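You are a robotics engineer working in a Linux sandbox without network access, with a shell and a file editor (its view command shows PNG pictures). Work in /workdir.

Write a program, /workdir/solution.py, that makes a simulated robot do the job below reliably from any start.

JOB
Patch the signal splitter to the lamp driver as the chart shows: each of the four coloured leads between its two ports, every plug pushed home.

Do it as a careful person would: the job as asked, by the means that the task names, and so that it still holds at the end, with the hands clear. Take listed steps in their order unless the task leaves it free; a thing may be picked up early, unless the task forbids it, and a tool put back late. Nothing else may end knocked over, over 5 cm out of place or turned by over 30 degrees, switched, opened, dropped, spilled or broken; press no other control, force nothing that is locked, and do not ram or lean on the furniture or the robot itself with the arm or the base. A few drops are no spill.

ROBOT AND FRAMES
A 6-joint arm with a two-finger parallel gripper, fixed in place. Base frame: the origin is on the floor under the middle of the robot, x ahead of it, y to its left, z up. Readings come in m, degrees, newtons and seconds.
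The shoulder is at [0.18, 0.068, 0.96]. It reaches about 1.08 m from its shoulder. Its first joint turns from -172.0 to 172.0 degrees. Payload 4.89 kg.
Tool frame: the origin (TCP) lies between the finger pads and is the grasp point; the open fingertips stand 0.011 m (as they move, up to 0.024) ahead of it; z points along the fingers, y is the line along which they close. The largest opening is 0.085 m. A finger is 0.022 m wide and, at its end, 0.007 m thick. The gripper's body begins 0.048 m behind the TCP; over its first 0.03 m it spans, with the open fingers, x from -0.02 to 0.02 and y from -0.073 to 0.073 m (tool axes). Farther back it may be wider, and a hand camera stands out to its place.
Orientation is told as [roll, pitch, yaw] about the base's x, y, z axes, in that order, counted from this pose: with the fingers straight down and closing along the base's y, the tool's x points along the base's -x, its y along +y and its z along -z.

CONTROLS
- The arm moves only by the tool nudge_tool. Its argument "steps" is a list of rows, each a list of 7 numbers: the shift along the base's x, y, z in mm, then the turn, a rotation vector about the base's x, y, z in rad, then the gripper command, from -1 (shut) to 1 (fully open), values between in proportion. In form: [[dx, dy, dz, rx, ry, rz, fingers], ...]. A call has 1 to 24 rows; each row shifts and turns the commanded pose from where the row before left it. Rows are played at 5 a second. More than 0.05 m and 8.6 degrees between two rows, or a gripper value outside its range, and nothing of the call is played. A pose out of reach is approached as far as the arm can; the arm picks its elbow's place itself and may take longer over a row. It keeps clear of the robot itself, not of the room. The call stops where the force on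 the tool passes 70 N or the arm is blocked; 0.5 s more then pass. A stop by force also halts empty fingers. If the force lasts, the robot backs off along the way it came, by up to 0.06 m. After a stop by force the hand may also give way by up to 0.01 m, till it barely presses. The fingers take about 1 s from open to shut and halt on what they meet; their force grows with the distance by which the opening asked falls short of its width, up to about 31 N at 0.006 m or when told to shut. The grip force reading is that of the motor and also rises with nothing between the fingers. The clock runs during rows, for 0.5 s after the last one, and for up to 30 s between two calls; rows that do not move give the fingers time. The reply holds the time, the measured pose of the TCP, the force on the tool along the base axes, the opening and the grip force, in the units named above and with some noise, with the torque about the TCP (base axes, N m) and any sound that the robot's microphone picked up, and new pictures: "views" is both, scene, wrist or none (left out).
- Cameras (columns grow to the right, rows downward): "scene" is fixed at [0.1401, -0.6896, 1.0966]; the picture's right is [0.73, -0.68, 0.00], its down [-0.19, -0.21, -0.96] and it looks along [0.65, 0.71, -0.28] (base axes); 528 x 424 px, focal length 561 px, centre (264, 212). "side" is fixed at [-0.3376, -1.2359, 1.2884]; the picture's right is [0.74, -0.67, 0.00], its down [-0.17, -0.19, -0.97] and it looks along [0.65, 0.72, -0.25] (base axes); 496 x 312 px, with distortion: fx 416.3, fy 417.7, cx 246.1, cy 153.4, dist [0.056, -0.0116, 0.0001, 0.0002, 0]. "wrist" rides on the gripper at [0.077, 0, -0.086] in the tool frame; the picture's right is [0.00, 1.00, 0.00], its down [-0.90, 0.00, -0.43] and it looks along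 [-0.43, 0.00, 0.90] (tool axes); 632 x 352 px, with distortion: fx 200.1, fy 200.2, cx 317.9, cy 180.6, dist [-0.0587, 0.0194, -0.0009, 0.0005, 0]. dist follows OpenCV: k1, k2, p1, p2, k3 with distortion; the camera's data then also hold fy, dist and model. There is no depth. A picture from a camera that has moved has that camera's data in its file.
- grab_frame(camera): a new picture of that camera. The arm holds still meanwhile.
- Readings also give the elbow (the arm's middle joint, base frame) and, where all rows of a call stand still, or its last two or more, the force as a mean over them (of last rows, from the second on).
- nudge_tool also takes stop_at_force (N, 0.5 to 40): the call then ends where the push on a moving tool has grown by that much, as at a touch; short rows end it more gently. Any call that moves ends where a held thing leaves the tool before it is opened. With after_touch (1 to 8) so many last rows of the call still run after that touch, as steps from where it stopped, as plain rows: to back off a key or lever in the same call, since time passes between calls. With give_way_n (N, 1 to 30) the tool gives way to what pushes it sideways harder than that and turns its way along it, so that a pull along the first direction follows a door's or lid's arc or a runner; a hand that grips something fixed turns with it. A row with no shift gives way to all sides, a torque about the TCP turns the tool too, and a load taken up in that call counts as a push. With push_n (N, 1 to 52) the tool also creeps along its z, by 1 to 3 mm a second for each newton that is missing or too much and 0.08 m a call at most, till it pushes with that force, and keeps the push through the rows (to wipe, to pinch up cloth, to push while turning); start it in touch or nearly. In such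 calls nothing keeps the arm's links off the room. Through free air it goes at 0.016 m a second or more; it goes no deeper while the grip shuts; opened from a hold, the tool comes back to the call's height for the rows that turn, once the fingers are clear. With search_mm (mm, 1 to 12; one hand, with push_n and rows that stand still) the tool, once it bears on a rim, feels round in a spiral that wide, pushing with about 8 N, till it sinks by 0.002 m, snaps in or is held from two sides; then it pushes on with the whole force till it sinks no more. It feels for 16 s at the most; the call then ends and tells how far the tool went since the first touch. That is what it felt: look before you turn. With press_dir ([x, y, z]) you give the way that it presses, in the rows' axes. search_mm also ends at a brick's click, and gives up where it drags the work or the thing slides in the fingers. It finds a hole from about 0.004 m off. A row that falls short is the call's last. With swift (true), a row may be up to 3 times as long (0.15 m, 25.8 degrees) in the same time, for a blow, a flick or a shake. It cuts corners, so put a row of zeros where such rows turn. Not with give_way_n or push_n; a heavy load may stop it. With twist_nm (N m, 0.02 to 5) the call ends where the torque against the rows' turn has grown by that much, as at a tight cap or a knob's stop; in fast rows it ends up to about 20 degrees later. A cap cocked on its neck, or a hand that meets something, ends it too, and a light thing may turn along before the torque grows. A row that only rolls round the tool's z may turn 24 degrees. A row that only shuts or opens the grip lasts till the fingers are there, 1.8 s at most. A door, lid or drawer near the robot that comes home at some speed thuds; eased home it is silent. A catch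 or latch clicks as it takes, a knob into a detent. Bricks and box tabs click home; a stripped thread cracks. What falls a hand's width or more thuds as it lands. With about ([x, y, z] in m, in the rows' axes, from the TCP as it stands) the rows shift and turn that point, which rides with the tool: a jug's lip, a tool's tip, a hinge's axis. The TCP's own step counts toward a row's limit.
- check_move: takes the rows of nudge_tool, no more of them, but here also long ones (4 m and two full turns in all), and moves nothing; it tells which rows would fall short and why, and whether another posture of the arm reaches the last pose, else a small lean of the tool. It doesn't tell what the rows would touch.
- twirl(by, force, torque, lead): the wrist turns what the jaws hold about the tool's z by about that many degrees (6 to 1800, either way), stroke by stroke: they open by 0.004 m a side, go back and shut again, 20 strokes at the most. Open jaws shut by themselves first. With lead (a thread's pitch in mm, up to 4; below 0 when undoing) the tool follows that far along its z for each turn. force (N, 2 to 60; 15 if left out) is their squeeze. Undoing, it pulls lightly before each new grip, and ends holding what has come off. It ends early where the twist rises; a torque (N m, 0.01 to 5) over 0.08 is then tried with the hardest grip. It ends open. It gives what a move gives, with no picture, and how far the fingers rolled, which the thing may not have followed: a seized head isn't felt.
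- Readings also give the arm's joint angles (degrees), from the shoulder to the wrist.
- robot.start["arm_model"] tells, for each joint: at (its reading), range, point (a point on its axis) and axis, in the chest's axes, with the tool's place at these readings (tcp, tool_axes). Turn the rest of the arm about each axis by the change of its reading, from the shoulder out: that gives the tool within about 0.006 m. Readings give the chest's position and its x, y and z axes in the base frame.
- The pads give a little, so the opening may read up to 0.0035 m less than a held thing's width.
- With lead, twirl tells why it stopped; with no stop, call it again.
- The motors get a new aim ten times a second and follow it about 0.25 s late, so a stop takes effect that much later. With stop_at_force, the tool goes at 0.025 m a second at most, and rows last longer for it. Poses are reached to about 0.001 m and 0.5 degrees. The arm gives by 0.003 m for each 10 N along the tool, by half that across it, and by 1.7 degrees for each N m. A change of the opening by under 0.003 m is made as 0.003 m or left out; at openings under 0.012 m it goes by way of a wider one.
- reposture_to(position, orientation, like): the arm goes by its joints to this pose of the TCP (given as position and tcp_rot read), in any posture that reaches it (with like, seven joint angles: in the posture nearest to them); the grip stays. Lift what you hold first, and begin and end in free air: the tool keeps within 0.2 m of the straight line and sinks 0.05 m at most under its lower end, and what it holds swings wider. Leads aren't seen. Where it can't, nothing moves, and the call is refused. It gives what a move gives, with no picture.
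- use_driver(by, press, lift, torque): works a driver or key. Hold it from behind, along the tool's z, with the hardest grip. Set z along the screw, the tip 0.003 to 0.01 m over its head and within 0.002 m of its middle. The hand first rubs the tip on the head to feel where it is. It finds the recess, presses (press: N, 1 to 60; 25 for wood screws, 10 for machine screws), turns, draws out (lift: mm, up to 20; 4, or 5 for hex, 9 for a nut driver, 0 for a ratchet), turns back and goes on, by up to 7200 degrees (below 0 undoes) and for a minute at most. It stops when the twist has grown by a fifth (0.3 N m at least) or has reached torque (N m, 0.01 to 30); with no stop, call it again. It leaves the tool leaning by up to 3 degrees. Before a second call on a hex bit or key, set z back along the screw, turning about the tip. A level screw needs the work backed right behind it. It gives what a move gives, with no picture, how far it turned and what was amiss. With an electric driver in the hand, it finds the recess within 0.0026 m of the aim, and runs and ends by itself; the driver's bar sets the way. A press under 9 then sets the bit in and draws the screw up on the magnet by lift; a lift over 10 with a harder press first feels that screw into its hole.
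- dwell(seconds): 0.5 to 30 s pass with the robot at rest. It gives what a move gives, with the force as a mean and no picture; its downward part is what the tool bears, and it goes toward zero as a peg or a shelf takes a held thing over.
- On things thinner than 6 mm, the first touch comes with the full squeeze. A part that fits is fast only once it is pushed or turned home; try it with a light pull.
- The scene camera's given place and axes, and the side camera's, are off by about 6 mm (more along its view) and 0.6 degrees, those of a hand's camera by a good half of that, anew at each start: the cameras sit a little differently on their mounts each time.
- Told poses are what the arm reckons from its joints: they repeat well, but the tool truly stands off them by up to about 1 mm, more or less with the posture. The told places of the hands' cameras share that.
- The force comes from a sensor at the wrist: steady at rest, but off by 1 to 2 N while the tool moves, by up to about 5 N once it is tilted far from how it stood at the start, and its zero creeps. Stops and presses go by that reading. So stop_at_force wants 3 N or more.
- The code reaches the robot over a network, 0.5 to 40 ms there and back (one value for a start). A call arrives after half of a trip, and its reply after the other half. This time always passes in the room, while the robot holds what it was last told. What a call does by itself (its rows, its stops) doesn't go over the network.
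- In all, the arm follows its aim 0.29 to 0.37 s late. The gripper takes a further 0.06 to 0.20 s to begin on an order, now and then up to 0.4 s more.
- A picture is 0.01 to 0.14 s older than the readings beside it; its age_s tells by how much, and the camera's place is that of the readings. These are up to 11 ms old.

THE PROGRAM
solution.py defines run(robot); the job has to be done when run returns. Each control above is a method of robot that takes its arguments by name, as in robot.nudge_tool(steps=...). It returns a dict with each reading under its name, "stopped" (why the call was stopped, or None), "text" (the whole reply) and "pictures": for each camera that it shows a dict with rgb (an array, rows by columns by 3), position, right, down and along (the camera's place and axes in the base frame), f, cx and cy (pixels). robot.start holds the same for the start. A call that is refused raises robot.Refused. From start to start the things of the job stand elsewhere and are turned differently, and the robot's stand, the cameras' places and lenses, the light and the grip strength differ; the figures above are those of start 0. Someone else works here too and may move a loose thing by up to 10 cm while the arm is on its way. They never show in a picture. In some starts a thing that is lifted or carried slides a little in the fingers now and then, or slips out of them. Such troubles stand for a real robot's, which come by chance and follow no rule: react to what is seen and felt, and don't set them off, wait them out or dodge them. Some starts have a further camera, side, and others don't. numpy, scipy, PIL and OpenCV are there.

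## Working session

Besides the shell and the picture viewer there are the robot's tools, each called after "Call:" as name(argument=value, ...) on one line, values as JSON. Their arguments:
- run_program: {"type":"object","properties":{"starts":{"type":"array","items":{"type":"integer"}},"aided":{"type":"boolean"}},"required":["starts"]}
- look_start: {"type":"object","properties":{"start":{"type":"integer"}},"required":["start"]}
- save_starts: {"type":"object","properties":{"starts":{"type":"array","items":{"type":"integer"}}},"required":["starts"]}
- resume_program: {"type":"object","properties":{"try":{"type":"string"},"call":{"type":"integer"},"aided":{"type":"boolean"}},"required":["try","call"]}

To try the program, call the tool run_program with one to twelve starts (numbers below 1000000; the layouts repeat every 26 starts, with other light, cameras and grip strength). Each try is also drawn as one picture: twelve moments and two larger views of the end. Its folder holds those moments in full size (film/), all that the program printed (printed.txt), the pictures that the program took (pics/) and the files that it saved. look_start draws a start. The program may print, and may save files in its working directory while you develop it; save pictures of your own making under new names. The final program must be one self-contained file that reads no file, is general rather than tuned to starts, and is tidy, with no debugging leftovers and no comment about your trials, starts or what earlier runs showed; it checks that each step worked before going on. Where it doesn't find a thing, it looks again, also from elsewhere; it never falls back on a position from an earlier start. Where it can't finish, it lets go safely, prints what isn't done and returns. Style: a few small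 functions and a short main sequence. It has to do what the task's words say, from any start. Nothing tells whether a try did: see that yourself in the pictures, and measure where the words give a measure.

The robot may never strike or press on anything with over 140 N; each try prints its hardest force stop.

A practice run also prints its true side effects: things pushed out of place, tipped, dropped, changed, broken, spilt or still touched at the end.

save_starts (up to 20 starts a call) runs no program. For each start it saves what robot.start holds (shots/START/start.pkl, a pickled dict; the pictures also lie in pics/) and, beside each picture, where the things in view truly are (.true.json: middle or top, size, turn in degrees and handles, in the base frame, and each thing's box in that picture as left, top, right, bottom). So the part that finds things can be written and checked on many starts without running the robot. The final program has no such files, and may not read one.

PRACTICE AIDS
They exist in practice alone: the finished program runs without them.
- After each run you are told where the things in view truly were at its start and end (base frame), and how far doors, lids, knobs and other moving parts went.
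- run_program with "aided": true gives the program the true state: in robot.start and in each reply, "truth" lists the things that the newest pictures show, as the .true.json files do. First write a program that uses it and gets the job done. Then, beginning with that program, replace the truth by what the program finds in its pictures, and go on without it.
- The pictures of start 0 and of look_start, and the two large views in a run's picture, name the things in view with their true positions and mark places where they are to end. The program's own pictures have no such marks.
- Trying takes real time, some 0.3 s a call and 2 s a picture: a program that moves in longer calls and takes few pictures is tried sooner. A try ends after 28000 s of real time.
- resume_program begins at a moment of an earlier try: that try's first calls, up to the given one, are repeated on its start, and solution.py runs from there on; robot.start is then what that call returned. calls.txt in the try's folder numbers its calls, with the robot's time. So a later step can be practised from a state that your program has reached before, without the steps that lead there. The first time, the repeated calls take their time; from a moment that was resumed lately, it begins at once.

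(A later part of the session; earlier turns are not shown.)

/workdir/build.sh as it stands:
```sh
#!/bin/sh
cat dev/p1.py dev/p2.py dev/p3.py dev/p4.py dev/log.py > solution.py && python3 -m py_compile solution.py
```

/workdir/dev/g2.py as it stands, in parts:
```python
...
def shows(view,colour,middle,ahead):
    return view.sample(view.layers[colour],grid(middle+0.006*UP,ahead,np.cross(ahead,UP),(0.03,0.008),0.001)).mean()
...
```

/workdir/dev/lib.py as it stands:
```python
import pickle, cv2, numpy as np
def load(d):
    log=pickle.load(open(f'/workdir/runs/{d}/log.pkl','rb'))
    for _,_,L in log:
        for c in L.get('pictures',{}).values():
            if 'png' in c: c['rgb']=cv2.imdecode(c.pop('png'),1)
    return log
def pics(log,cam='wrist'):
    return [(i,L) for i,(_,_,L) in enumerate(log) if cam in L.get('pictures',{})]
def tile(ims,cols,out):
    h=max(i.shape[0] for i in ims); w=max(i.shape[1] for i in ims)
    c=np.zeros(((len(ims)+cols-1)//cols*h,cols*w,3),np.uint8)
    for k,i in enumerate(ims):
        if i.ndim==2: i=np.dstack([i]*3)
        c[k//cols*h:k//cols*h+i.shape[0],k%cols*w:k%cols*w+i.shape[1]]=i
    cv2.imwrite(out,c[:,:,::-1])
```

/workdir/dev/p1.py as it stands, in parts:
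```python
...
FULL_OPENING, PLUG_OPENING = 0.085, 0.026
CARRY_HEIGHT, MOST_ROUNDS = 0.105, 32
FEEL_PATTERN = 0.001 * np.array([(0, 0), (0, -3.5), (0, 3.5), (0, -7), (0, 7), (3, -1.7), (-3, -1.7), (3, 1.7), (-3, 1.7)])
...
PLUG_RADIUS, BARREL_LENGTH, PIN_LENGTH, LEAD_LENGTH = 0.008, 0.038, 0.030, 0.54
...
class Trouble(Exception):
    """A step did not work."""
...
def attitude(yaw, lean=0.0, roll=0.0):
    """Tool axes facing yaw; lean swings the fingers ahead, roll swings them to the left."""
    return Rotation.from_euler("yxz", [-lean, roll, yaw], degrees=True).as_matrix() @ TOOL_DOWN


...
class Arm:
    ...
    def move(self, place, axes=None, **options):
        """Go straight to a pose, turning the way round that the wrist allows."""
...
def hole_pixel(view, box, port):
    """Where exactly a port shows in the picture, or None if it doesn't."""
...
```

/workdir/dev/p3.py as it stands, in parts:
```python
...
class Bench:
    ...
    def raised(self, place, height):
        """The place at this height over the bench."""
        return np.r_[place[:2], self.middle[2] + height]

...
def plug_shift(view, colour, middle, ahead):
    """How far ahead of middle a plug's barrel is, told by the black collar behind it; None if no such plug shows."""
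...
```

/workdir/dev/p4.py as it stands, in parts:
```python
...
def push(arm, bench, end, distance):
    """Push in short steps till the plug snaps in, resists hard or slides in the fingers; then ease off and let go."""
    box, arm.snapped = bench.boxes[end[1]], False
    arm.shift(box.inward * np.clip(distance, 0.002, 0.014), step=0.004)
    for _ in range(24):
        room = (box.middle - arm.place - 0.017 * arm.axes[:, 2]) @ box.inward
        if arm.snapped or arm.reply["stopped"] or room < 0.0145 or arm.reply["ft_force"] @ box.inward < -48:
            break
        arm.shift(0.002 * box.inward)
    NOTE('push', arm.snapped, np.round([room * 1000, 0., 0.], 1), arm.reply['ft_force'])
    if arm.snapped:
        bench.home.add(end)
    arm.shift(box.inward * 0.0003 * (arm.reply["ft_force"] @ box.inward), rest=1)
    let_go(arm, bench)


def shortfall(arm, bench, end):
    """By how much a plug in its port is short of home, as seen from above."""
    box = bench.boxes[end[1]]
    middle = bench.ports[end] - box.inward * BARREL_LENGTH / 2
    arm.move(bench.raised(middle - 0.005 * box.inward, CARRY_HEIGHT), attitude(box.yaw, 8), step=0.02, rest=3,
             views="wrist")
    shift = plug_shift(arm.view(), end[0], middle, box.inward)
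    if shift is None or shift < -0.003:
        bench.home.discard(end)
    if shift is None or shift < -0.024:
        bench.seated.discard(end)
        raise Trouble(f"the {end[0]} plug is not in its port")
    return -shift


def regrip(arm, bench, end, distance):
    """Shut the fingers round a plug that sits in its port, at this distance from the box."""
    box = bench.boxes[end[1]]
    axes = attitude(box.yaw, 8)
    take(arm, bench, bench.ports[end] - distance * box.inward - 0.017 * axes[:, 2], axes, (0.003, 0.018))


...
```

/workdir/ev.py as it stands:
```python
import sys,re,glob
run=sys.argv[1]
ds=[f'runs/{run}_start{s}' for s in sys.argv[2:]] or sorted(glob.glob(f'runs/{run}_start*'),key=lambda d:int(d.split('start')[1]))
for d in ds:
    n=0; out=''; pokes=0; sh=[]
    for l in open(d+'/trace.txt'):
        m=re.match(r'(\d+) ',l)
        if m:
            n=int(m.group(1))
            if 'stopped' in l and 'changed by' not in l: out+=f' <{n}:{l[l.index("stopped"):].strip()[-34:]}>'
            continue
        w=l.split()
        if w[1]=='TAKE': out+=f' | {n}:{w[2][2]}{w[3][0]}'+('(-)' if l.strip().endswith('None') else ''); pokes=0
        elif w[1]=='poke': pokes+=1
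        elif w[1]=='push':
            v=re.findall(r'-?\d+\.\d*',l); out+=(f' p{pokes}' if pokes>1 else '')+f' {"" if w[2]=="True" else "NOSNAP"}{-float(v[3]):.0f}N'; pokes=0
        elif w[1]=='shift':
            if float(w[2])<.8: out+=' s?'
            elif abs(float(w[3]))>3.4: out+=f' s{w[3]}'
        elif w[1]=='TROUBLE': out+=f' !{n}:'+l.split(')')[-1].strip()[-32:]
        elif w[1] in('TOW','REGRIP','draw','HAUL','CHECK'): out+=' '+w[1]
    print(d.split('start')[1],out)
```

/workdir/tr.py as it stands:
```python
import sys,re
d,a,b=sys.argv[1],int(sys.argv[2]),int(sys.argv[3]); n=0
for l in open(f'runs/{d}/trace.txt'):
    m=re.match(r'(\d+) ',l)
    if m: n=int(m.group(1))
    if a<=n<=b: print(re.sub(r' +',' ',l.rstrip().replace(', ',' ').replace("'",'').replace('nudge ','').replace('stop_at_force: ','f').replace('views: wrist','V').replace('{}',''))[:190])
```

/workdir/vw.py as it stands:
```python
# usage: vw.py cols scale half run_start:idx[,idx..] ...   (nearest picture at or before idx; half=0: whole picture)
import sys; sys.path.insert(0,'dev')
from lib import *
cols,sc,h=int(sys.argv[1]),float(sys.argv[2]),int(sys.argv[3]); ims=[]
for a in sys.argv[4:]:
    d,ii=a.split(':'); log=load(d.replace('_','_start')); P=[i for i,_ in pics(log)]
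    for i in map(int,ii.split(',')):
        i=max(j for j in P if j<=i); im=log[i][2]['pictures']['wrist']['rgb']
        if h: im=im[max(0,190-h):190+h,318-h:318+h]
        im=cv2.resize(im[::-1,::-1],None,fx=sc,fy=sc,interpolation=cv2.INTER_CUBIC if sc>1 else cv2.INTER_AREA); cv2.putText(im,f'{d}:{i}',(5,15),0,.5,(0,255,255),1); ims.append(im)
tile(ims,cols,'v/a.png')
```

```bash
cd /workdir; python3 - <<'E'
p=open('dev/p4.py').read()
p=p.replace('''    """Push in short steps till the plug snaps in, resists hard or slides in the fingers; then ease off and let go."""''','''    """Push in short steps till the plug snaps in and bottoms, resists hard or slides in the fingers; then let go."""''')
p=p.replace('''    if arm.snapped:
        bench.home.add(end)
''','''    if arm.snapped:
        arm.shift(0.003 * box.inward)
        bench.home.add(end)
''')
old=p[p.index('def shortfall'):p.index('def regrip')]
new='''def shortfall(arm, bench, end):
    """By how much a plug in its port is short of home, as seen from above."""
    box, port = bench.boxes[end[1]], bench.ports[end]
    middle = port - box.inward * BARREL_LENGTH / 2
    arm.move(bench.raised(middle - 0.005 * box.inward, CARRY_HEIGHT), attitude(box.yaw, 8), step=0.02, rest=3,
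             views="wrist")
    view = arm.view()
    shift = plug_shift(view, end[0], middle, box.inward)
    if shift is None and end in bench.home and hole_pixel(view, box, port) is None:
        return 0.0  # Cords hide the plug, but its port is not empty.
    if shift is None or shift < -0.003:
        bench.home.discard(end)
    if shift is None or shift < -0.024:
        bench.seated.discard(end)
        raise Trouble(f"the {end[0]} plug is not in its port")
    return -shift


'''
p=p.replace(old,new)
open('dev/p4.py','w').write(p)
p=open('dev/p1.py').read()
p=p.replace("CARRY_HEIGHT, MOST_ROUNDS = 0.105, 32","CARRY_HEIGHT, MOST_ROUNDS = 0.105, 40")
p='''"""Patch the signal splitter to the lamp driver as the chart shows.

The hand camera measures the ports and reads the chart. Each plug is then found, taken by its barrel, felt
into its port and pushed home, and a last look checks all eight. Lengths are in m, angles in degrees.
"""
'''+p
open('dev/p1.py','w').write(p)
E
cat > final.sh <<'E'
#!/bin/sh
cat dev/p1.py dev/p2.py dev/p3.py dev/p4.py | grep -v '^ *NOTE(' > solution.py && python3 -m py_compile solution.py
E
chmod +x final.sh; ./final.sh; wc -l solution.py; awk 'length>120{print FILENAME": "FNR": "length}' solution.py; ./build.sh
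```

```text
873 solution.py
solution.py: 22: 123
solution.py: 717: 121
```

Call:
run_program(starts=[25,32,37,26,29,33,35,38,28,31,41,50])

```text
start 25: the program ran to its end; ended at 942 s after 316 calls; force stops 0; side effects: none; picture: runs/014_start25/film.png
truly, at the start (base frame, m): blue patch lead middle [0.754, -0.137, 0.723]; blue plug middle [0.698, 0.132, 0.728], turned 12.0 degrees; blue plug middle [0.81, -0.407, 0.728], turned -168.0 degrees; red patch lead middle [0.84, 0.101, 0.723]; red plug middle [0.786, 0.371, 0.728], turned 11.0 degrees; red plug middle [0.893, -0.168, 0.728], turned -168.0 degrees; green patch lead middle [0.842, -0.1, 0.723]; green plug middle [0.83, 0.175, 0.728], turned 2.0 degrees; green plug middle [0.855, -0.375, 0.728], turned -177.0 degrees; yellow patch lead middle [0.886, 0.008, 0.723]; yellow plug middle [0.907, 0.282, 0.728], turned -5.0 degrees; yellow plug middle [0.864, -0.266, 0.728], turned 175.0 degrees
truly, at the end (base frame, m): blue patch lead middle [0.784, -0.051, 0.736]; blue plug middle [0.91, 0.109, 0.754], turned -90.0 degrees; blue plug middle [0.91, -0.213, 0.754], turned -90.0 degrees; red patch lead middle [0.799, 0.036, 0.743]; red plug middle [0.91, 0.213, 0.754], turned -90.0 degrees; red plug middle [0.91, -0.161, 0.754], turned -91.0 degrees; green patch lead middle [0.792, 0.024, 0.738]; green plug middle [0.91, 0.057, 0.754], turned -91.0 degrees; green plug middle [0.91, -0.109, 0.754], turned -90.0 degrees; yellow patch lead middle [0.814, 0.001, 0.745]; yellow plug middle [0.91, 0.161, 0.754], turned 90.0 degrees; yellow plug middle [0.91, -0.057, 0.754], turned 90.0 degrees; patch chart middle [1.147, 0.02, 0.877], turned -92.0 degrees
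Trying again: the fingers met something on the way down.
Trying again: the fingers met something on the way down.
Trying again: the fingers met something on the way down.
Trying again: the yellow plug is no longer where it was.
Trying again: the yellow plug is no longer where it was.
Trying again: the yellow plug is no longer where it was.
Trying again: the yellow plug is no longer where it was.
Trying again: the yellow plug is no longer where it was.
All four leads are patched.

start 32: the program ran to its end; ended at 489 s after 187 calls; force stops 0; side effects: none; picture: runs/014_start32/film.png
truly, at the start (base frame, m): blue patch lead middle [0.632, -0.052, 0.723]; blue plug middle [0.62, 0.223, 0.728], turned 2.0 degrees; blue plug middle [0.644, -0.327, 0.728], turned -178.0 degrees; red patch lead middle [0.721, 0.127, 0.723]; red plug middle [0.725, 0.402, 0.728], turned -1.0 degrees; red plug middle [0.719, -0.148, 0.728], turned 179.0 degrees; green patch lead middle [0.843, 0.09, 0.724]; green plug middle [0.86, 0.363, 0.728], turned -4.0 degrees; green plug middle [0.826, -0.184, 0.728], turned 178.0 degrees; yellow patch lead middle [0.852, -0.078, 0.725]; yellow plug middle [0.829, 0.196, 0.728], turned 9.0 degrees; yellow plug middle [0.855, -0.353, 0.728], turned 177.0 degrees
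truly, at the end (base frame, m): blue patch lead middle [0.734, -0.05, 0.735]; blue plug middle [0.86, 0.109, 0.754], turned -90.0 degrees; blue plug middle [0.86, -0.213, 0.754], turned -90.0 degrees; red patch lead middle [0.75, 0.024, 0.735]; red plug middle [0.86, 0.213, 0.754], turned -90.0 degrees; red plug middle [0.86, -0.161, 0.754], turned -90.0 degrees; green patch lead middle [0.771, 0.048, 0.736]; green plug middle [0.86, 0.057, 0.754], turned -90.0 degrees; green plug middle [0.86, -0.109, 0.754], turned 90.0 degrees; yellow patch lead middle [0.791, 0.026, 0.733]; yellow plug middle [0.86, 0.161, 0.754], turned -90.0 degrees; yellow plug middle [0.86, -0.057, 0.754], turned -90.0 degrees
All four leads are patched.

start 37: the program ran to its end; ended at 822 s after 301 calls; force stops 0; side effects: none; picture: runs/014_start37/film.png
truly, at the start (base frame, m): blue patch lead middle [0.651, 0.059, 0.723]; blue plug middle [0.651, 0.334, 0.728], turned 0.0 degrees; blue plug middle [0.652, -0.216, 0.728], turned 180.0 degrees; red patch lead middle [0.701, 0.078, 0.723]; red plug middle [0.687, 0.353, 0.728], turned 3.0 degrees; red plug middle [0.716, -0.196, 0.728], turned -177.0 degrees; green patch lead middle [0.743, -0.097, 0.724]; green plug middle [0.661, 0.164, 0.728], turned 16.0 degrees; green plug middle [0.79, -0.366, 0.728], turned -180.0 degrees; yellow patch lead middle [0.778, 0.1, 0.724]; yellow plug middle [0.804, 0.373, 0.728], turned -4.0 degrees; yellow plug middle [0.756, -0.173, 0.728], turned -177.0 degrees
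truly, at the end (base frame, m): blue patch lead middle [0.739, -0.063, 0.736]; blue plug middle [0.86, 0.109, 0.754], turned -90.0 degrees; blue plug middle [0.86, -0.213, 0.754], turned -91.0 degrees; red patch lead middle [0.748, 0.03, 0.735]; red plug middle [0.86, 0.213, 0.754], turned -89.0 degrees; red plug middle [0.86, -0.161, 0.754], turned -91.0 degrees; green patch lead middle [0.718, -0.047, 0.735]; green plug middle [0.86, 0.057, 0.754], turned -90.0 degrees; green plug middle [0.86, -0.109, 0.754], turned -90.0 degrees; yellow patch lead middle [0.744, 0.03, 0.739]; yellow plug middle [0.86, 0.161, 0.754], turned -90.0 degrees; yellow plug middle [0.86, -0.057, 0.754], turned -89.0 degrees
Trying again: the fingers did not close on the right thing.
Trying again: the fingers did not close on the right thing.
Trying again: the fingers did not close on the right thing.
Trying again: the fingers did not close on the right thing.
Trying again: the fingers did not close on the right thing.
All four leads are patched.

start 26: the program ran to its end; ended at 500 s after 198 calls; force stops 0; side effects: none; picture: runs/014_start26/film.png
truly, at the start (base frame, m): blue patch lead middle [0.659, -0.098, 0.723]; blue plug middle [0.656, 0.177, 0.728], turned 0.0 degrees; blue plug middle [0.662, -0.373, 0.728], turned -180.0 degrees; red patch lead middle [0.702, 0.051, 0.723]; red plug middle [0.712, 0.325, 0.728], turned -2.0 degrees; red plug middle [0.691, -0.224, 0.728], turned 178.0 degrees; green patch lead middle [0.735, -0.102, 0.723]; green plug middle [0.732, 0.173, 0.728], turned 1.0 degrees; green plug middle [0.738, -0.377, 0.728], turned -179.0 degrees; yellow patch lead middle [0.845, -0.031, 0.723]; yellow plug middle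 [0.873, 0.243, 0.728], turned -6.0 degrees; yellow plug middle [0.817, -0.304, 0.728], turned 174.0 degrees
truly, at the end (base frame, m): blue patch lead middle [0.733, -0.103, 0.739]; blue plug middle [0.86, 0.059, 0.754], turned -90.0 degrees; blue plug middle [0.86, -0.263, 0.754], turned -90.0 degrees; red patch lead middle [0.748, -0.019, 0.737]; red plug middle [0.86, 0.163, 0.754], turned -90.0 degrees; red plug middle [0.86, -0.211, 0.754], turned -91.0 degrees; green patch lead middle [0.727, -0.041, 0.733]; green plug middle [0.86, 0.007, 0.754], turned -90.0 degrees; green plug middle [0.86, -0.159, 0.754], turned -90.0 degrees; yellow patch lead middle [0.721, -0.02, 0.734]; yellow plug middle [0.86, 0.111, 0.754], turned -90.0 degrees; yellow plug middle [0.86, -0.107, 0.754], turned -90.0 degrees
Looking again: the chart could not be read.
All four leads are patched.

start 29: the program ran to its end; ended at 1321 s after 530 calls; force stops 0; side effects: none; picture: runs/014_start29/film.png
truly, at the start (base frame, m): blue patch lead middle [0.591, 0.01, 0.723]; blue plug middle [0.596, 0.285, 0.728], turned -1.0 degrees; blue plug middle [0.586, -0.265, 0.728], turned 179.0 degrees; red patch lead middle [0.631, -0.142, 0.723]; red plug middle [0.651, 0.133, 0.728], turned -4.0 degrees; red plug middle [0.611, -0.416, 0.728], turned 176.0 degrees; green patch lead middle [0.794, -0.221, 0.725]; green plug middle [0.81, 0.053, 0.728], turned -4.0 degrees; green plug middle [0.772, -0.495, 0.728], turned 175.0 degrees; yellow patch lead middle [0.794, -0.124, 0.724]; yellow plug middle [0.803, 0.15, 0.728], turned -8.0 degrees; yellow plug middle [0.828, -0.395, 0.728], turned -167.0 degrees
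truly, at the end (base frame, m): blue patch lead middle [0.691, -0.166, 0.733]; blue plug middle [0.81, 0.009, 0.754], turned -90.0 degrees; blue plug middle [0.81, -0.313, 0.754], turned -90.0 degrees; red patch lead middle [0.698, -0.076, 0.734]; red plug middle [0.81, 0.113, 0.754], turned -90.0 degrees; red plug middle [0.81, -0.261, 0.754], turned -91.0 degrees; green patch lead middle [0.743, -0.152, 0.762]; green plug middle [0.81, -0.043, 0.754], turned 90.0 degrees; green plug middle [0.81, -0.209, 0.754], turned -17.0 degrees; yellow patch lead middle [0.736, -0.072, 0.742]; yellow plug middle [0.81, 0.061, 0.754], turned 91.0 degrees; yellow plug middle [0.81, -0.157, 0.754], turned -90.0 degrees
Trying again: there is no room to take the green lead.
Trying again: the green cord is no longer free where it was.
Trying again: the green plug is no longer where it was.
Trying again: the green plug is no longer where it was.
Trying again: a green plug is not in view.
Trying again: the green plug would not go home.
Trying again: the green plug would not go home.
Trying again: the pin did not find the hole.
Trying again: the green plug would not go home.
All four leads are patched.

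start 33: the program ran to its end; ended at 577 s after 226 calls; force stops 0; side effects: none; picture: runs/014_start33/film.png
truly, at the start (base frame, m): blue patch lead middle [0.688, -0.133, 0.723]; blue plug middle [0.625, 0.132, 0.728], turned 24.0 degrees; blue plug middle [0.711, -0.407, 0.728], turned -177.0 degrees; red patch lead middle [0.702, 0.077, 0.723]; red plug middle [0.68, 0.35, 0.728], turned 3.0 degrees; red plug middle [0.778, -0.182, 0.728], turned -150.0 degrees; green patch lead middle [0.779, -0.141, 0.723]; green plug middle [0.764, 0.134, 0.728], turned 3.0 degrees; green plug middle [0.795, -0.416, 0.728], turned -177.0 degrees; yellow patch lead middle [0.827, -0.006, 0.723]; yellow plug middle [0.836, 0.269, 0.728], turned -2.0 degrees; yellow plug middle [0.818, -0.281, 0.728], turned 178.0 degrees
truly, at the end (base frame, m): blue patch lead middle [0.733, -0.1, 0.741]; blue plug middle [0.86, 0.059, 0.754], turned -90.0 degrees; blue plug middle [0.86, -0.263, 0.754], turned -90.0 degrees; red patch lead middle [0.751, -0.028, 0.739]; red plug middle [0.86, 0.163, 0.754], turned -90.0 degrees; red plug middle [0.86, -0.211, 0.754], turned -90.0 degrees; green patch lead middle [0.784, -0.125, 0.735]; green plug middle [0.86, 0.007, 0.754], turned 90.0 degrees; green plug middle [0.86, -0.159, 0.754], turned -90.0 degrees; yellow patch lead middle [0.719, 0.005, 0.739]; yellow plug middle [0.86, 0.111, 0.754], turned -90.0 degrees; yellow plug middle [0.86, -0.107, 0.754], turned -90.0 degrees
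All four leads are patched.

start 35: the program ran to its end; ended at 587 s after 219 calls; force stops 0; side effects: none; picture: runs/014_start35/film.png
truly, at the start (base frame, m): blue patch lead middle [0.633, -0.141, 0.723]; blue plug middle [0.61, 0.127, 0.728], turned -6.0 degrees; blue plug middle [0.69, -0.408, 0.728], turned -172.0 degrees; red patch lead middle [0.643, 0.043, 0.724]; red plug middle [0.642, 0.318, 0.728], turned 1.0 degrees; red plug middle [0.644, -0.23, 0.728], turned -175.0 degrees; green patch lead middle [0.765, -0.138, 0.724]; green plug middle [0.778, 0.137, 0.728], turned -5.0 degrees; green plug middle [0.769, -0.413, 0.728], turned -177.0 degrees; yellow patch lead middle [0.768, 0.015, 0.723]; yellow plug middle [0.755, 0.289, 0.728], turned 3.0 degrees; yellow plug middle [0.789, -0.258, 0.728], turned -174.0 degrees
truly, at the end (base frame, m): blue patch lead middle [0.682, -0.051, 0.739]; blue plug middle [0.81, 0.109, 0.754], turned -90.0 degrees; blue plug middle [0.81, -0.213, 0.754], turned -90.0 degrees; red patch lead middle [0.701, 0.023, 0.734]; red plug middle [0.81, 0.213, 0.754], turned -90.0 degrees; red plug middle [0.81, -0.161, 0.754], turned -90.0 degrees; green patch lead middle [0.664, -0.019, 0.735]; green plug middle [0.81, 0.057, 0.754], turned -90.0 degrees; green plug middle [0.81, -0.109, 0.754], turned -90.0 degrees; yellow patch lead middle [0.667, 0.055, 0.734]; yellow plug middle [0.81, 0.161, 0.754], turned -90.0 degrees; yellow plug middle [0.81, -0.057, 0.754], turned -90.0 degrees
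Trying again: the yellow cord is no longer free where it was.
Trying again: there is no room to take the green lead.
Trying again: there is no room to take the green lead.
All four leads are patched.

start 38: the program ran to its end; ended at 542 s after 215 calls; force stops 0; side effects: none; picture: runs/014_start38/film.png
truly, at the start (base frame, m): blue patch lead middle [0.745, 0.049, 0.723]; blue plug middle [0.795, 0.32, 0.728], turned -11.0 degrees; blue plug middle [0.695, -0.221, 0.728], turned 169.0 degrees; red patch lead middle [0.747, -0.114, 0.724]; red plug middle [0.681, 0.15, 0.728], turned 24.0 degrees; red plug middle [0.76, -0.388, 0.728], turned 179.0 degrees; green patch lead middle [0.888, -0.167, 0.723]; green plug middle [0.877, 0.108, 0.728], turned 2.0 degrees; green plug middle [0.899, -0.442, 0.728], turned -178.0 degrees; yellow patch lead middle [0.874, -0.036, 0.723]; yellow plug middle [0.904, 0.237, 0.728], turned -6.0 degrees; yellow plug middle [0.843, -0.309, 0.728], turned 174.0 degrees
truly, at the end (base frame, m): blue patch lead middle [0.792, -0.097, 0.732]; blue plug middle [0.91, 0.059, 0.754], turned -90.0 degrees; blue plug middle [0.91, -0.263, 0.754], turned -90.0 degrees; red patch lead middle [0.799, -0.027, 0.738]; red plug middle [0.91, 0.163, 0.754], turned 91.0 degrees; red plug middle [0.91, -0.211, 0.754], turned 90.0 degrees; green patch lead middle [0.762, -0.073, 0.736]; green plug middle [0.91, 0.007, 0.754], turned -90.0 degrees; green plug middle [0.91, -0.159, 0.754], turned -90.0 degrees; yellow patch lead middle [0.797, -0.019, 0.742]; yellow plug middle [0.91, 0.111, 0.754], turned -90.0 degrees; yellow plug middle [0.91, -0.107, 0.754], turned -90.0 degrees; patch chart middle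 [1.177, -0.058, 0.877], turned -71.0 degrees
Trying again: the fingers met something on the way down.
All four leads are patched.

start 28: the program ran to its end; ended at 614 s after 247 calls; force stops 1, the hardest at 82 N; side effects: none; picture: runs/014_start28/film.png
truly, at the start (base frame, m): blue patch lead middle [0.648, -0.031, 0.723]; blue plug middle [0.627, 0.243, 0.728], turned 4.0 degrees; blue plug middle [0.669, -0.305, 0.728], turned -176.0 degrees; red patch lead middle [0.694, 0.198, 0.723]; red plug middle [0.705, 0.472, 0.728], turned -2.0 degrees; red plug middle [0.684, -0.077, 0.728], turned 178.0 degrees; green patch lead middle [0.826, -0.064, 0.723]; green plug middle [0.856, 0.21, 0.728], turned -6.0 degrees; green plug middle [0.796, -0.337, 0.728], turned 174.0 degrees; yellow patch lead middle [0.811, 0.122, 0.723]; yellow plug middle [0.842, 0.396, 0.728], turned -7.0 degrees; yellow plug middle [0.78, -0.151, 0.728], turned 173.0 degrees
truly, at the end (base frame, m): blue patch lead middle [0.731, 0.003, 0.743]; blue plug middle [0.86, 0.159, 0.754], turned -90.0 degrees; blue plug middle [0.86, -0.163, 0.754], turned -90.0 degrees; red patch lead middle [0.751, 0.075, 0.736]; red plug middle [0.86, 0.263, 0.754], turned -90.0 degrees; red plug middle [0.86, -0.111, 0.754], turned -90.0 degrees; green patch lead middle [0.719, 0.007, 0.736]; green plug middle [0.86, 0.107, 0.754], turned -91.0 degrees; green plug middle [0.86, -0.059, 0.754], turned -90.0 degrees; yellow patch lead middle [0.725, 0.08, 0.745]; yellow plug middle [0.86, 0.211, 0.754], turned -90.0 degrees; yellow plug middle [0.86, -0.007, 0.754], turned -89.0 degrees; patch chart middle [1.115, -0.01, 0.877], turned -75.0 degrees
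Trying again: the green cord is no longer free where it was.
All four leads are patched.

start 31: the program ran to its end; ended at 588 s after 219 calls; force stops 0; side effects: none; picture: runs/014_start31/film.png
truly, at the start (base frame, m): blue patch lead middle [0.54, -0.072, 0.724]; blue plug middle [0.588, 0.198, 0.728], turned -8.0 degrees; blue plug middle [0.505, -0.343, 0.728], turned 179.0 degrees; red patch lead middle [0.531, -0.146, 0.723]; red plug middle [0.531, 0.117, 0.728], turned -18.0 degrees; red plug middle [0.559, -0.413, 0.728], turned 172.0 degrees; green patch lead middle [0.659, -0.243, 0.724]; green plug middle [0.707, 0.026, 0.728], turned -7.0 degrees; green plug middle [0.628, -0.516, 0.728], turned 176.0 degrees; yellow patch lead middle [0.672, -0.053, 0.723]; yellow plug middle [0.652, 0.219, 0.728], turned 3.0 degrees; yellow plug middle [0.688, -0.324, 0.728], turned 177.0 degrees
truly, at the end (base frame, m): blue patch lead middle [0.583, -0.203, 0.74]; blue plug middle [0.71, -0.041, 0.754], turned -90.0 degrees; blue plug middle [0.71, -0.363, 0.754], turned -90.0 degrees; red patch lead middle [0.597, -0.125, 0.743]; red plug middle [0.71, 0.063, 0.754], turned -90.0 degrees; red plug middle [0.71, -0.311, 0.754], turned -90.0 degrees; green patch lead middle [0.567, -0.151, 0.735]; green plug middle [0.71, -0.093, 0.754], turned -90.0 degrees; green plug middle [0.71, -0.259, 0.754], turned -90.0 degrees; yellow patch lead middle [0.569, -0.108, 0.734]; yellow plug middle [0.71, 0.011, 0.754], turned -90.0 degrees; yellow plug middle [0.71, -0.207, 0.754], turned -90.0 degrees
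Trying again: the green cord is no longer free where it was.
Trying again: the lead caught on something.
All four leads are patched.

start 41: the program ran to its end; ended at 716 s after 256 calls; force stops 0; side effects: none; picture: runs/014_start41/film.png
truly, at the start (base frame, m): blue patch lead middle [0.647, -0.041, 0.723]; blue plug middle [0.655, 0.234, 0.728], turned -2.0 degrees; blue plug middle [0.638, -0.315, 0.728], turned 178.0 degrees; red patch lead middle [0.72, 0.024, 0.723]; red plug middle [0.761, 0.296, 0.728], turned -9.0 degrees; red plug middle [0.679, -0.248, 0.728], turned 171.0 degrees; green patch lead middle [0.856, -0.182, 0.723]; green plug middle [0.853, 0.093, 0.728], turned 1.0 degrees; green plug middle [0.863, -0.457, 0.728], turned -179.0 degrees; yellow patch lead middle [0.818, -0.017, 0.723]; yellow plug middle [0.811, 0.258, 0.728], turned 1.0 degrees; yellow plug middle [0.824, -0.292, 0.728], turned -179.0 degrees
truly, at the end (base frame, m): blue patch lead middle [0.734, -0.102, 0.735]; blue plug middle [0.86, 0.059, 0.754], turned -90.0 degrees; blue plug middle [0.86, -0.263, 0.754], turned -90.0 degrees; red patch lead middle [0.751, -0.026, 0.734]; red plug middle [0.86, 0.163, 0.754], turned -90.0 degrees; red plug middle [0.86, -0.211, 0.754], turned -91.0 degrees; green patch lead middle [0.789, -0.025, 0.746]; green plug middle [0.86, 0.007, 0.754], turned -90.0 degrees; green plug middle [0.86, -0.159, 0.754], turned -85.0 degrees; yellow patch lead middle [0.741, -0.033, 0.735]; yellow plug middle [0.86, 0.111, 0.754], turned -90.0 degrees; yellow plug middle [0.86, -0.107, 0.754], turned -90.0 degrees
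Trying again: there is no room to take the green lead.
Trying again: there is no room to take the green lead.
Trying again: the fingers did not close on the right thing.
All four leads are patched.

start 50: the program ran to its end; ended at 1388 s after 479 calls; force stops 0; side effects: none; picture: runs/014_start50/film.png
truly, at the start (base frame, m): blue patch lead middle [0.558, 0.012, 0.723]; blue plug middle [0.552, 0.287, 0.728], turned 1.0 degrees; blue plug middle [0.564, -0.263, 0.728], turned -179.0 degrees; red patch lead middle [0.599, 0.002, 0.723]; red plug middle [0.594, 0.277, 0.728], turned 1.0 degrees; red plug middle [0.6, -0.273, 0.728], turned 178.0 degrees; green patch lead middle [0.719, -0.126, 0.724]; green plug middle [0.76, 0.143, 0.728], turned -10.0 degrees; green plug middle [0.658, -0.389, 0.728], turned 156.0 degrees; yellow patch lead middle [0.719, 0.034, 0.724]; yellow plug middle [0.762, 0.303, 0.728], turned -9.0 degrees; yellow plug middle [0.631, -0.221, 0.728], turned 148.0 degrees
truly, at the end (base frame, m): blue patch lead middle [0.642, -0.119, 0.735]; blue plug middle [0.76, 0.059, 0.754], turned -90.0 degrees; blue plug middle [0.76, -0.263, 0.754], turned -90.0 degrees; red patch lead middle [0.669, -0.034, 0.743]; red plug middle [0.76, 0.163, 0.754], turned -89.0 degrees; red plug middle [0.76, -0.211, 0.754], turned -91.0 degrees; green patch lead middle [0.636, -0.103, 0.757]; green plug middle [0.76, 0.007, 0.754], turned 91.0 degrees; green plug middle [0.76, -0.159, 0.754], turned 90.0 degrees; yellow patch lead middle [0.652, -0.033, 0.736]; yellow plug middle [0.76, 0.111, 0.754], turned -89.0 degrees; yellow plug middle [0.76, -0.107, 0.754], turned -90.0 degrees
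Trying again: there is no room to take the green lead.
Trying again: there is no room to take the green lead.
Trying again: the yellow cord is no longer free where it was.
Trying again: the yellow cord is no longer free where it was.
Trying again: the yellow cord is no longer free where it was.
Trying again: there is no room to take the green lead.
Trying again: the yellow cord is no longer free where it was.
Trying again: the green plug is no longer where it was.
Trying again: the yellow cord is no longer free where it was.
Trying again: a green plug is not in view.
Trying again: the lead caught on something.
Trying again: the lead caught on something.
Trying again: the lead caught on something.
Trying again: the green plug is not in its port.
Trying again: the green plug is not in its port.
All four leads are patched.
```

```bash
cd /workdir; python3 ev.py 014 25 37 29 33 28 31 41 50
```

```text
25  | 16:g1 16N | 38:g0 !40:rs met something on the way down | 44:g0 !46:rs met something on the way down | 50:g0 !52:rs met something on the way down | 56:g0 TOW | 67:r0 12N | 88:r1(-) TOW | 102:r1 13N | 123:y1 13N !148:w plug is no longer where it was !155:w plug is no longer where it was !162:w plug is no longer where it was | 165:g0 13N | 185:b0 13N | 206:b1 11N !229:w plug is no longer where it was !236:w plug is no longer where it was HAUL | 263:y1 19N | 286:y0 draw 16N CHECK
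37  | 16:y0 15N | 37:y1 draw 10N | 57:r0 22N | 80:r1 22N | 101:b1 16N | 122:b0 !126:did not close on the right thing | 130:b0 !134:did not close on the right thing | 138:b0 !142:did not close on the right thing | 146:b0 TOW !151:did not close on the right thing | 155:b0 !159:did not close on the right thing | 163:g0 draw 15N | 185:g1 12N HAUL | 233:b1 p3 15N | 262:b0(-) TOW | 274:b0 13N CHECK
29  | 16:g1 19N | 39:g0(-) !39:s no room to take the green lead | 42:g0(-) !43:d is no longer free where it was | 46:y1 10N | 66:y0 16N !87:n plug is no longer where it was | 90:r1 17N | 112:r0 12N | 132:b1 12N | 154:b0 12N !176:n plug is no longer where it was !179:a green plug is not in view HAUL | 206:g1 12N | 227:g0 NOSNAP50N REGRIP NOSNAP51N !275:the green plug would not go home | 282:g0 draw NOSNAP51N s-4.0 REGRIP NOSNAP52N !331:the green plug would not go home | 338:g0 draw !373:the pin did not find the hole | 380:g0 TOW | 391:g0 draw NOSNAP52N REGRIP NOSNAP50N !440:the green plug would not go home HAUL | 471:g1 12N | 492:g0(-) TOW | 503:g0 16N CHECK
33  | 16:y0 s-3.7 14N | 37:y1 18N | 58:g1 15N | 80:g0(-) TOW | 91:g0 draw 12N | 112:r1(-) TOW | 124:r0 17N | 148:r1 draw 21N | 174:b0 21N | 199:b1 15N CHECK
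28  | 16:g1 20N | 39:g0(-) !40:d is no longer free where it was | 43:y0 25N | 67:y1 19N | 89:g0(-) TOW <99:ce on the tool passed its limit at> | 101:g0 16N | 121:r0 s-4.2 23N | 145:r1(-) TOW | 157:r1 draw 22N | 181:b0 16N | 202:b1 9N CHECK s-6.2 REGRIP NOSNAP49N
31  | 16:g1 9N | 37:g0(-) !38:d is no longer free where it was | 41:g0(-) TOW | 53:g0 draw 9N | 73:y0 12N | 94:y1(-) TOW !101:the lead caught on something | 108:y1 15N | 129:b1 9N | 149:b0 s-4.2 18N | 169:r0 24N | 193:r1 13N CHECK
41  | 16:g1 17N | 38:g0(-) !38:s no room to take the green lead | 41:y0 s-4.7 24N | 64:y1 11N | 85:g0(-) !85:s no room to take the green lead | 88:r1 11N | 108:r0 13N | 128:b1 8N | 148:b0 14N HAUL | 193:g1 16N | 216:g0 TOW !222:did not close on the right thing | 227:g0 14N CHECK
50  | 16:g1 23N | 39:g0(-) !39:s no room to take the green lead | 42:g0(-) !42:s no room to take the green lead | 45:y0 12N | 66:y1(-) !68:d is no longer free where it was | 71:y1(-) !73:d is no longer free where it was | 76:y1(-) !78:d is no longer free where it was | 81:g0(-) !81:s no room to take the green lead | 84:y1(-) !86:d is no longer free where it was | 89:r0 25N | 111:r1 20N | 132:b1 13N | 153:b0 19N !175:n plug is no longer where it was | 178:y1(-) !180:d is no longer free where it was HAUL | 208:y0 17N | 230:y1 13N !249:a green plug is not in view HAUL | 276:g1 p3 16N | 309:g0(-) TOW !314:the lead caught on something | 321:g0(-) TOW !326:the lead caught on something | 333:g0(-) TOW !338:the lead caught on something | 345:g0(-) TOW | 357:g0 NOSNAP9N s? !383:he green plug is not in its port HAUL | 410:g1 NOSNAP49N s? !427:he green plug is not in its port | 430:g1 draw 18N | 452:g0 18N CHECK
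```

```bash
cd /workdir; python3 vw.py 3 0.85 0 014_25:38,142,143,145 014_37:122,147 014_29:85,86,87; python3 tr.py 014_start25 38 41;  python3 tr.py 014_start25 142 148; python3 tr.py 014_start37 122 126; python3 tr.py 014_start28 92 100
```

```text
38 10 [ 115.9 118.5 -163.5] g1.00 {V} -> 107.0 [0.9043 0.3185 0.8422] [0.1 -8.1 60.5] [0.0 0.3 0.4] [-0.06 0.0 -0.03] 0.0848 0.1
 # TAKE (green 0) Spot(score=1.0202196836471558 place=array([0.8945 0.3041 0.7286]) yaw=65.0) (2.569346876144409 0)
39 6 [-10.2 -15.3 -16.6] g-0.39 -> 110.1 [0.8944 0.3034 0.8256] [-0.2 0.3 64.9] [0.0 0.6 -0.1] [-0.09 0.0 -0.01] 0.026 0.1
40 16 [ -0.3 -0.2 -75.2] g-0.39 {f6} -> 114.0 [0.8949 0.3035 0.7601] [0.2 0.1 64.9] [0.0 -0.3 1.2] [0.0 0.0 -0.01] 0.026 0.1 stopped in row 16: the force on the tool changed by as much
 # TROUBLE (green 0) the fingers met something on the way down
41 4 [ 0. 0. 65.5] g-0.39 -> 115.4 [0.8951 0.3036 0.8252] [0.1 0.0 64.9] [0.2 0.1 -0.3] [-0.01 0.03 -0.02] 0.026 0.1
142 10 [-180.3 -63.3 216.5] g1.00 {V} -> 423.0 [0.7163 -0.1196 1.0426] [0.0 -6.1 0.1] [0.4 0.8 0.2] [-0.12 0.08 -0.03] 0.0852 0.1
143 8 [ -0.1 239.8 -0.1] g1.00 {V} -> 426.2 [0.7168 0.1187 1.0422] [0.0 -6.1 0.1] [0.8 1.0 0.5] [-0.15 0.13 -0.04] 0.0852 0.1
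 # choose [(-1.8 (yellow 0)) (0.5 (green 0)) (2.0 (blue 0)) (3.8 (blue 1))]
144 14 [ 157.5 151.3 -200.1] g1.00 {V} -> 435.3 [0.874 0.2704 0.8416] [0.0 -7.8 89.5] [0.0 -0.1 0.3] [-0.02 0.0 -0.03] 0.0852 0.1
145 11 [ 2.9 -19.9 0.2] g1.00 -> 439.5 [0.8772 0.2501 0.8414] [0.1 0.2 4.8] [-0.7 0.4 0.4] [-0.08 -0.09 -0.03] 0.0852 0.1
146 13 [ 2.6 -19.5 0.7] g1.00 {V} -> 442.7 [0.8798 0.2305 0.8431] [-0.1 -8.2 -79.9] [-0.3 0.7 0.5] [-0.09 0.0 -0.01] 0.0852 0.0
147 12 [-2.5 16.1 -0.5] g1.00 -> 447.1 [0.8775 0.2468 0.8434] [0.2 0.1 10.2] [0.1 0.2 0.5] [-0.05 0.0 -0.03] 0.0852 0.0
148 14 [-2.6 15.9 -1.3] g1.00 {V} -> 450.5 [0.8747 0.2623 0.8418] [-0.4 -7.9 99.9] [0.5 -0.2 0.4] [0.0 0.06 -0.01] 0.0852 0.1
 # TROUBLE (yellow 0) the yellow plug is no longer where it was
122 15 [-105.3 38. -163.7] g1.00 {V} -> 314.6 [0.6322 0.2395 0.8425] [-0.2 -8.0 100.1] [-0.6 -0.2 0.1] [0.02 -0.09 0.01] 0.0852 0.0
 # TAKE (blue 0) Spot(score=0.9692738056182861 place=array([0.6352 0.2207 0.729 ]) yaw=100.0) (0.0 8)
123 5 [ 4.5 -27.3 -16.5] g-0.39 -> 317.4 [0.6371 0.2121 0.8259] [0.2 -8.0 100.0] [-0.3 -0.6 0.2] [0.07 -0.04 0.01] 0.0257 0.1
124 16 [ -0.4 0.1 -78.1] g-0.39 {f6} -> 321.3 [0.6374 0.212 0.7476] [0.2 -8.0 100.1] [-1.0 -0.1 -0.4] [0.02 -0.16 0.01] 0.0257 0.0
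125 3 [0. 0. 0.] g-1.00 -> 327.3 [0.6374 0.212 0.7477] [0.2 -8.0 100.1] [-0.4 0.0 0.2] [-0.02 -0.11 0.03] 0.0219 28.6
126 3 [0. 0. 0.] g-0.39 -> 328.7 [0.6374 0.212 0.7477] [0.2 -8.0 100.1] [-0.6 -0.1 -0.4] [0.0 -0.09 0.01] 0.0257 0.0
 # TROUBLE (blue 0) the fingers did not close on the right thing
92 16 [ 0.1 -0.2 -78.8] g-0.39 {f6} -> 256.2 [0.834 0.0787 0.7459] [-0.2 -15.2 57.4] [0.3 -0.4 0.6] [0.0 0.03 0.04] 0.0256 0.0
93 3 [0. 0. 0.] g-1.00 -> 258.1 [0.834 0.0786 0.7459] [0.3 -15.4 57.3] [0.1 0.1 0.8] [-0.07 0.0 0.03] 0.004 29.5
94 3 [ 0. 0. 12.] g-1.00 {f9} -> 259.4 [0.834 0.0789 0.7578] [0.3 -15.4 57.3] [0.1 0.1 -0.3] [0.01 0.0 -0.02] 0.004 29.7
95 24 [-89.4 -75. 0. ] g-1.00 {f9} -> 264.8 [0.7454 0.0049 0.7576] [0.3 -15.4 57.2] [0.9 0.5 0.5] [-0.05 0.11 0.01] 0.004 29.9
96 13 [-48.4 -40.7 0. ] g-1.00 {f9} -> 268.1 [0.6974 -0.0357 0.7575] [0.2 -15.4 57.3] [2.1 1.5 0.5] [-0.04 0.0 0.04] 0.004 29.2
97 3 [0. 0. 0.] g-0.39 -> 269.8 [0.6975 -0.0358 0.7576] [0.3 -15.3 57.3] [0.5 0.3 0.3] [0.02 0.02 0.01] 0.0256 0.2
98 4 [ 0. 0. 66.8] g-0.39 -> 271.2 [0.6978 -0.0352 0.8238] [0.3 -15.5 57.4] [3.7 1.7 -1.8] [0.08 0.04 0.07] 0.026 0.1
99 10 [-32.5 -32.7 217.6] g1.00 {V} -> 272.5 [0.6953 -0.0328 0.8721] [3.1 -14.3 41.6] [0.3 0.5 -1.0] [-0.04 -0.03 0.02] 0.0772 1.4 stopped in row 4: the force on the tool passed its limit at
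100 9 [-30.3 204.9 169.3] g1.00 {V} -> 275.1 [0.6649 0.1736 1.0416] [-0.3 -6.2 0.2] [-0.1 -0.6 -0.6] [0.08 -0.03 0.0] 0.0852 0.0
 # choose [(3.3 (red 0)) (4.1 (red 1)) (-4.5 (green 0)) (3.7 (blue 0)) (5.2 (blue 1))]
```

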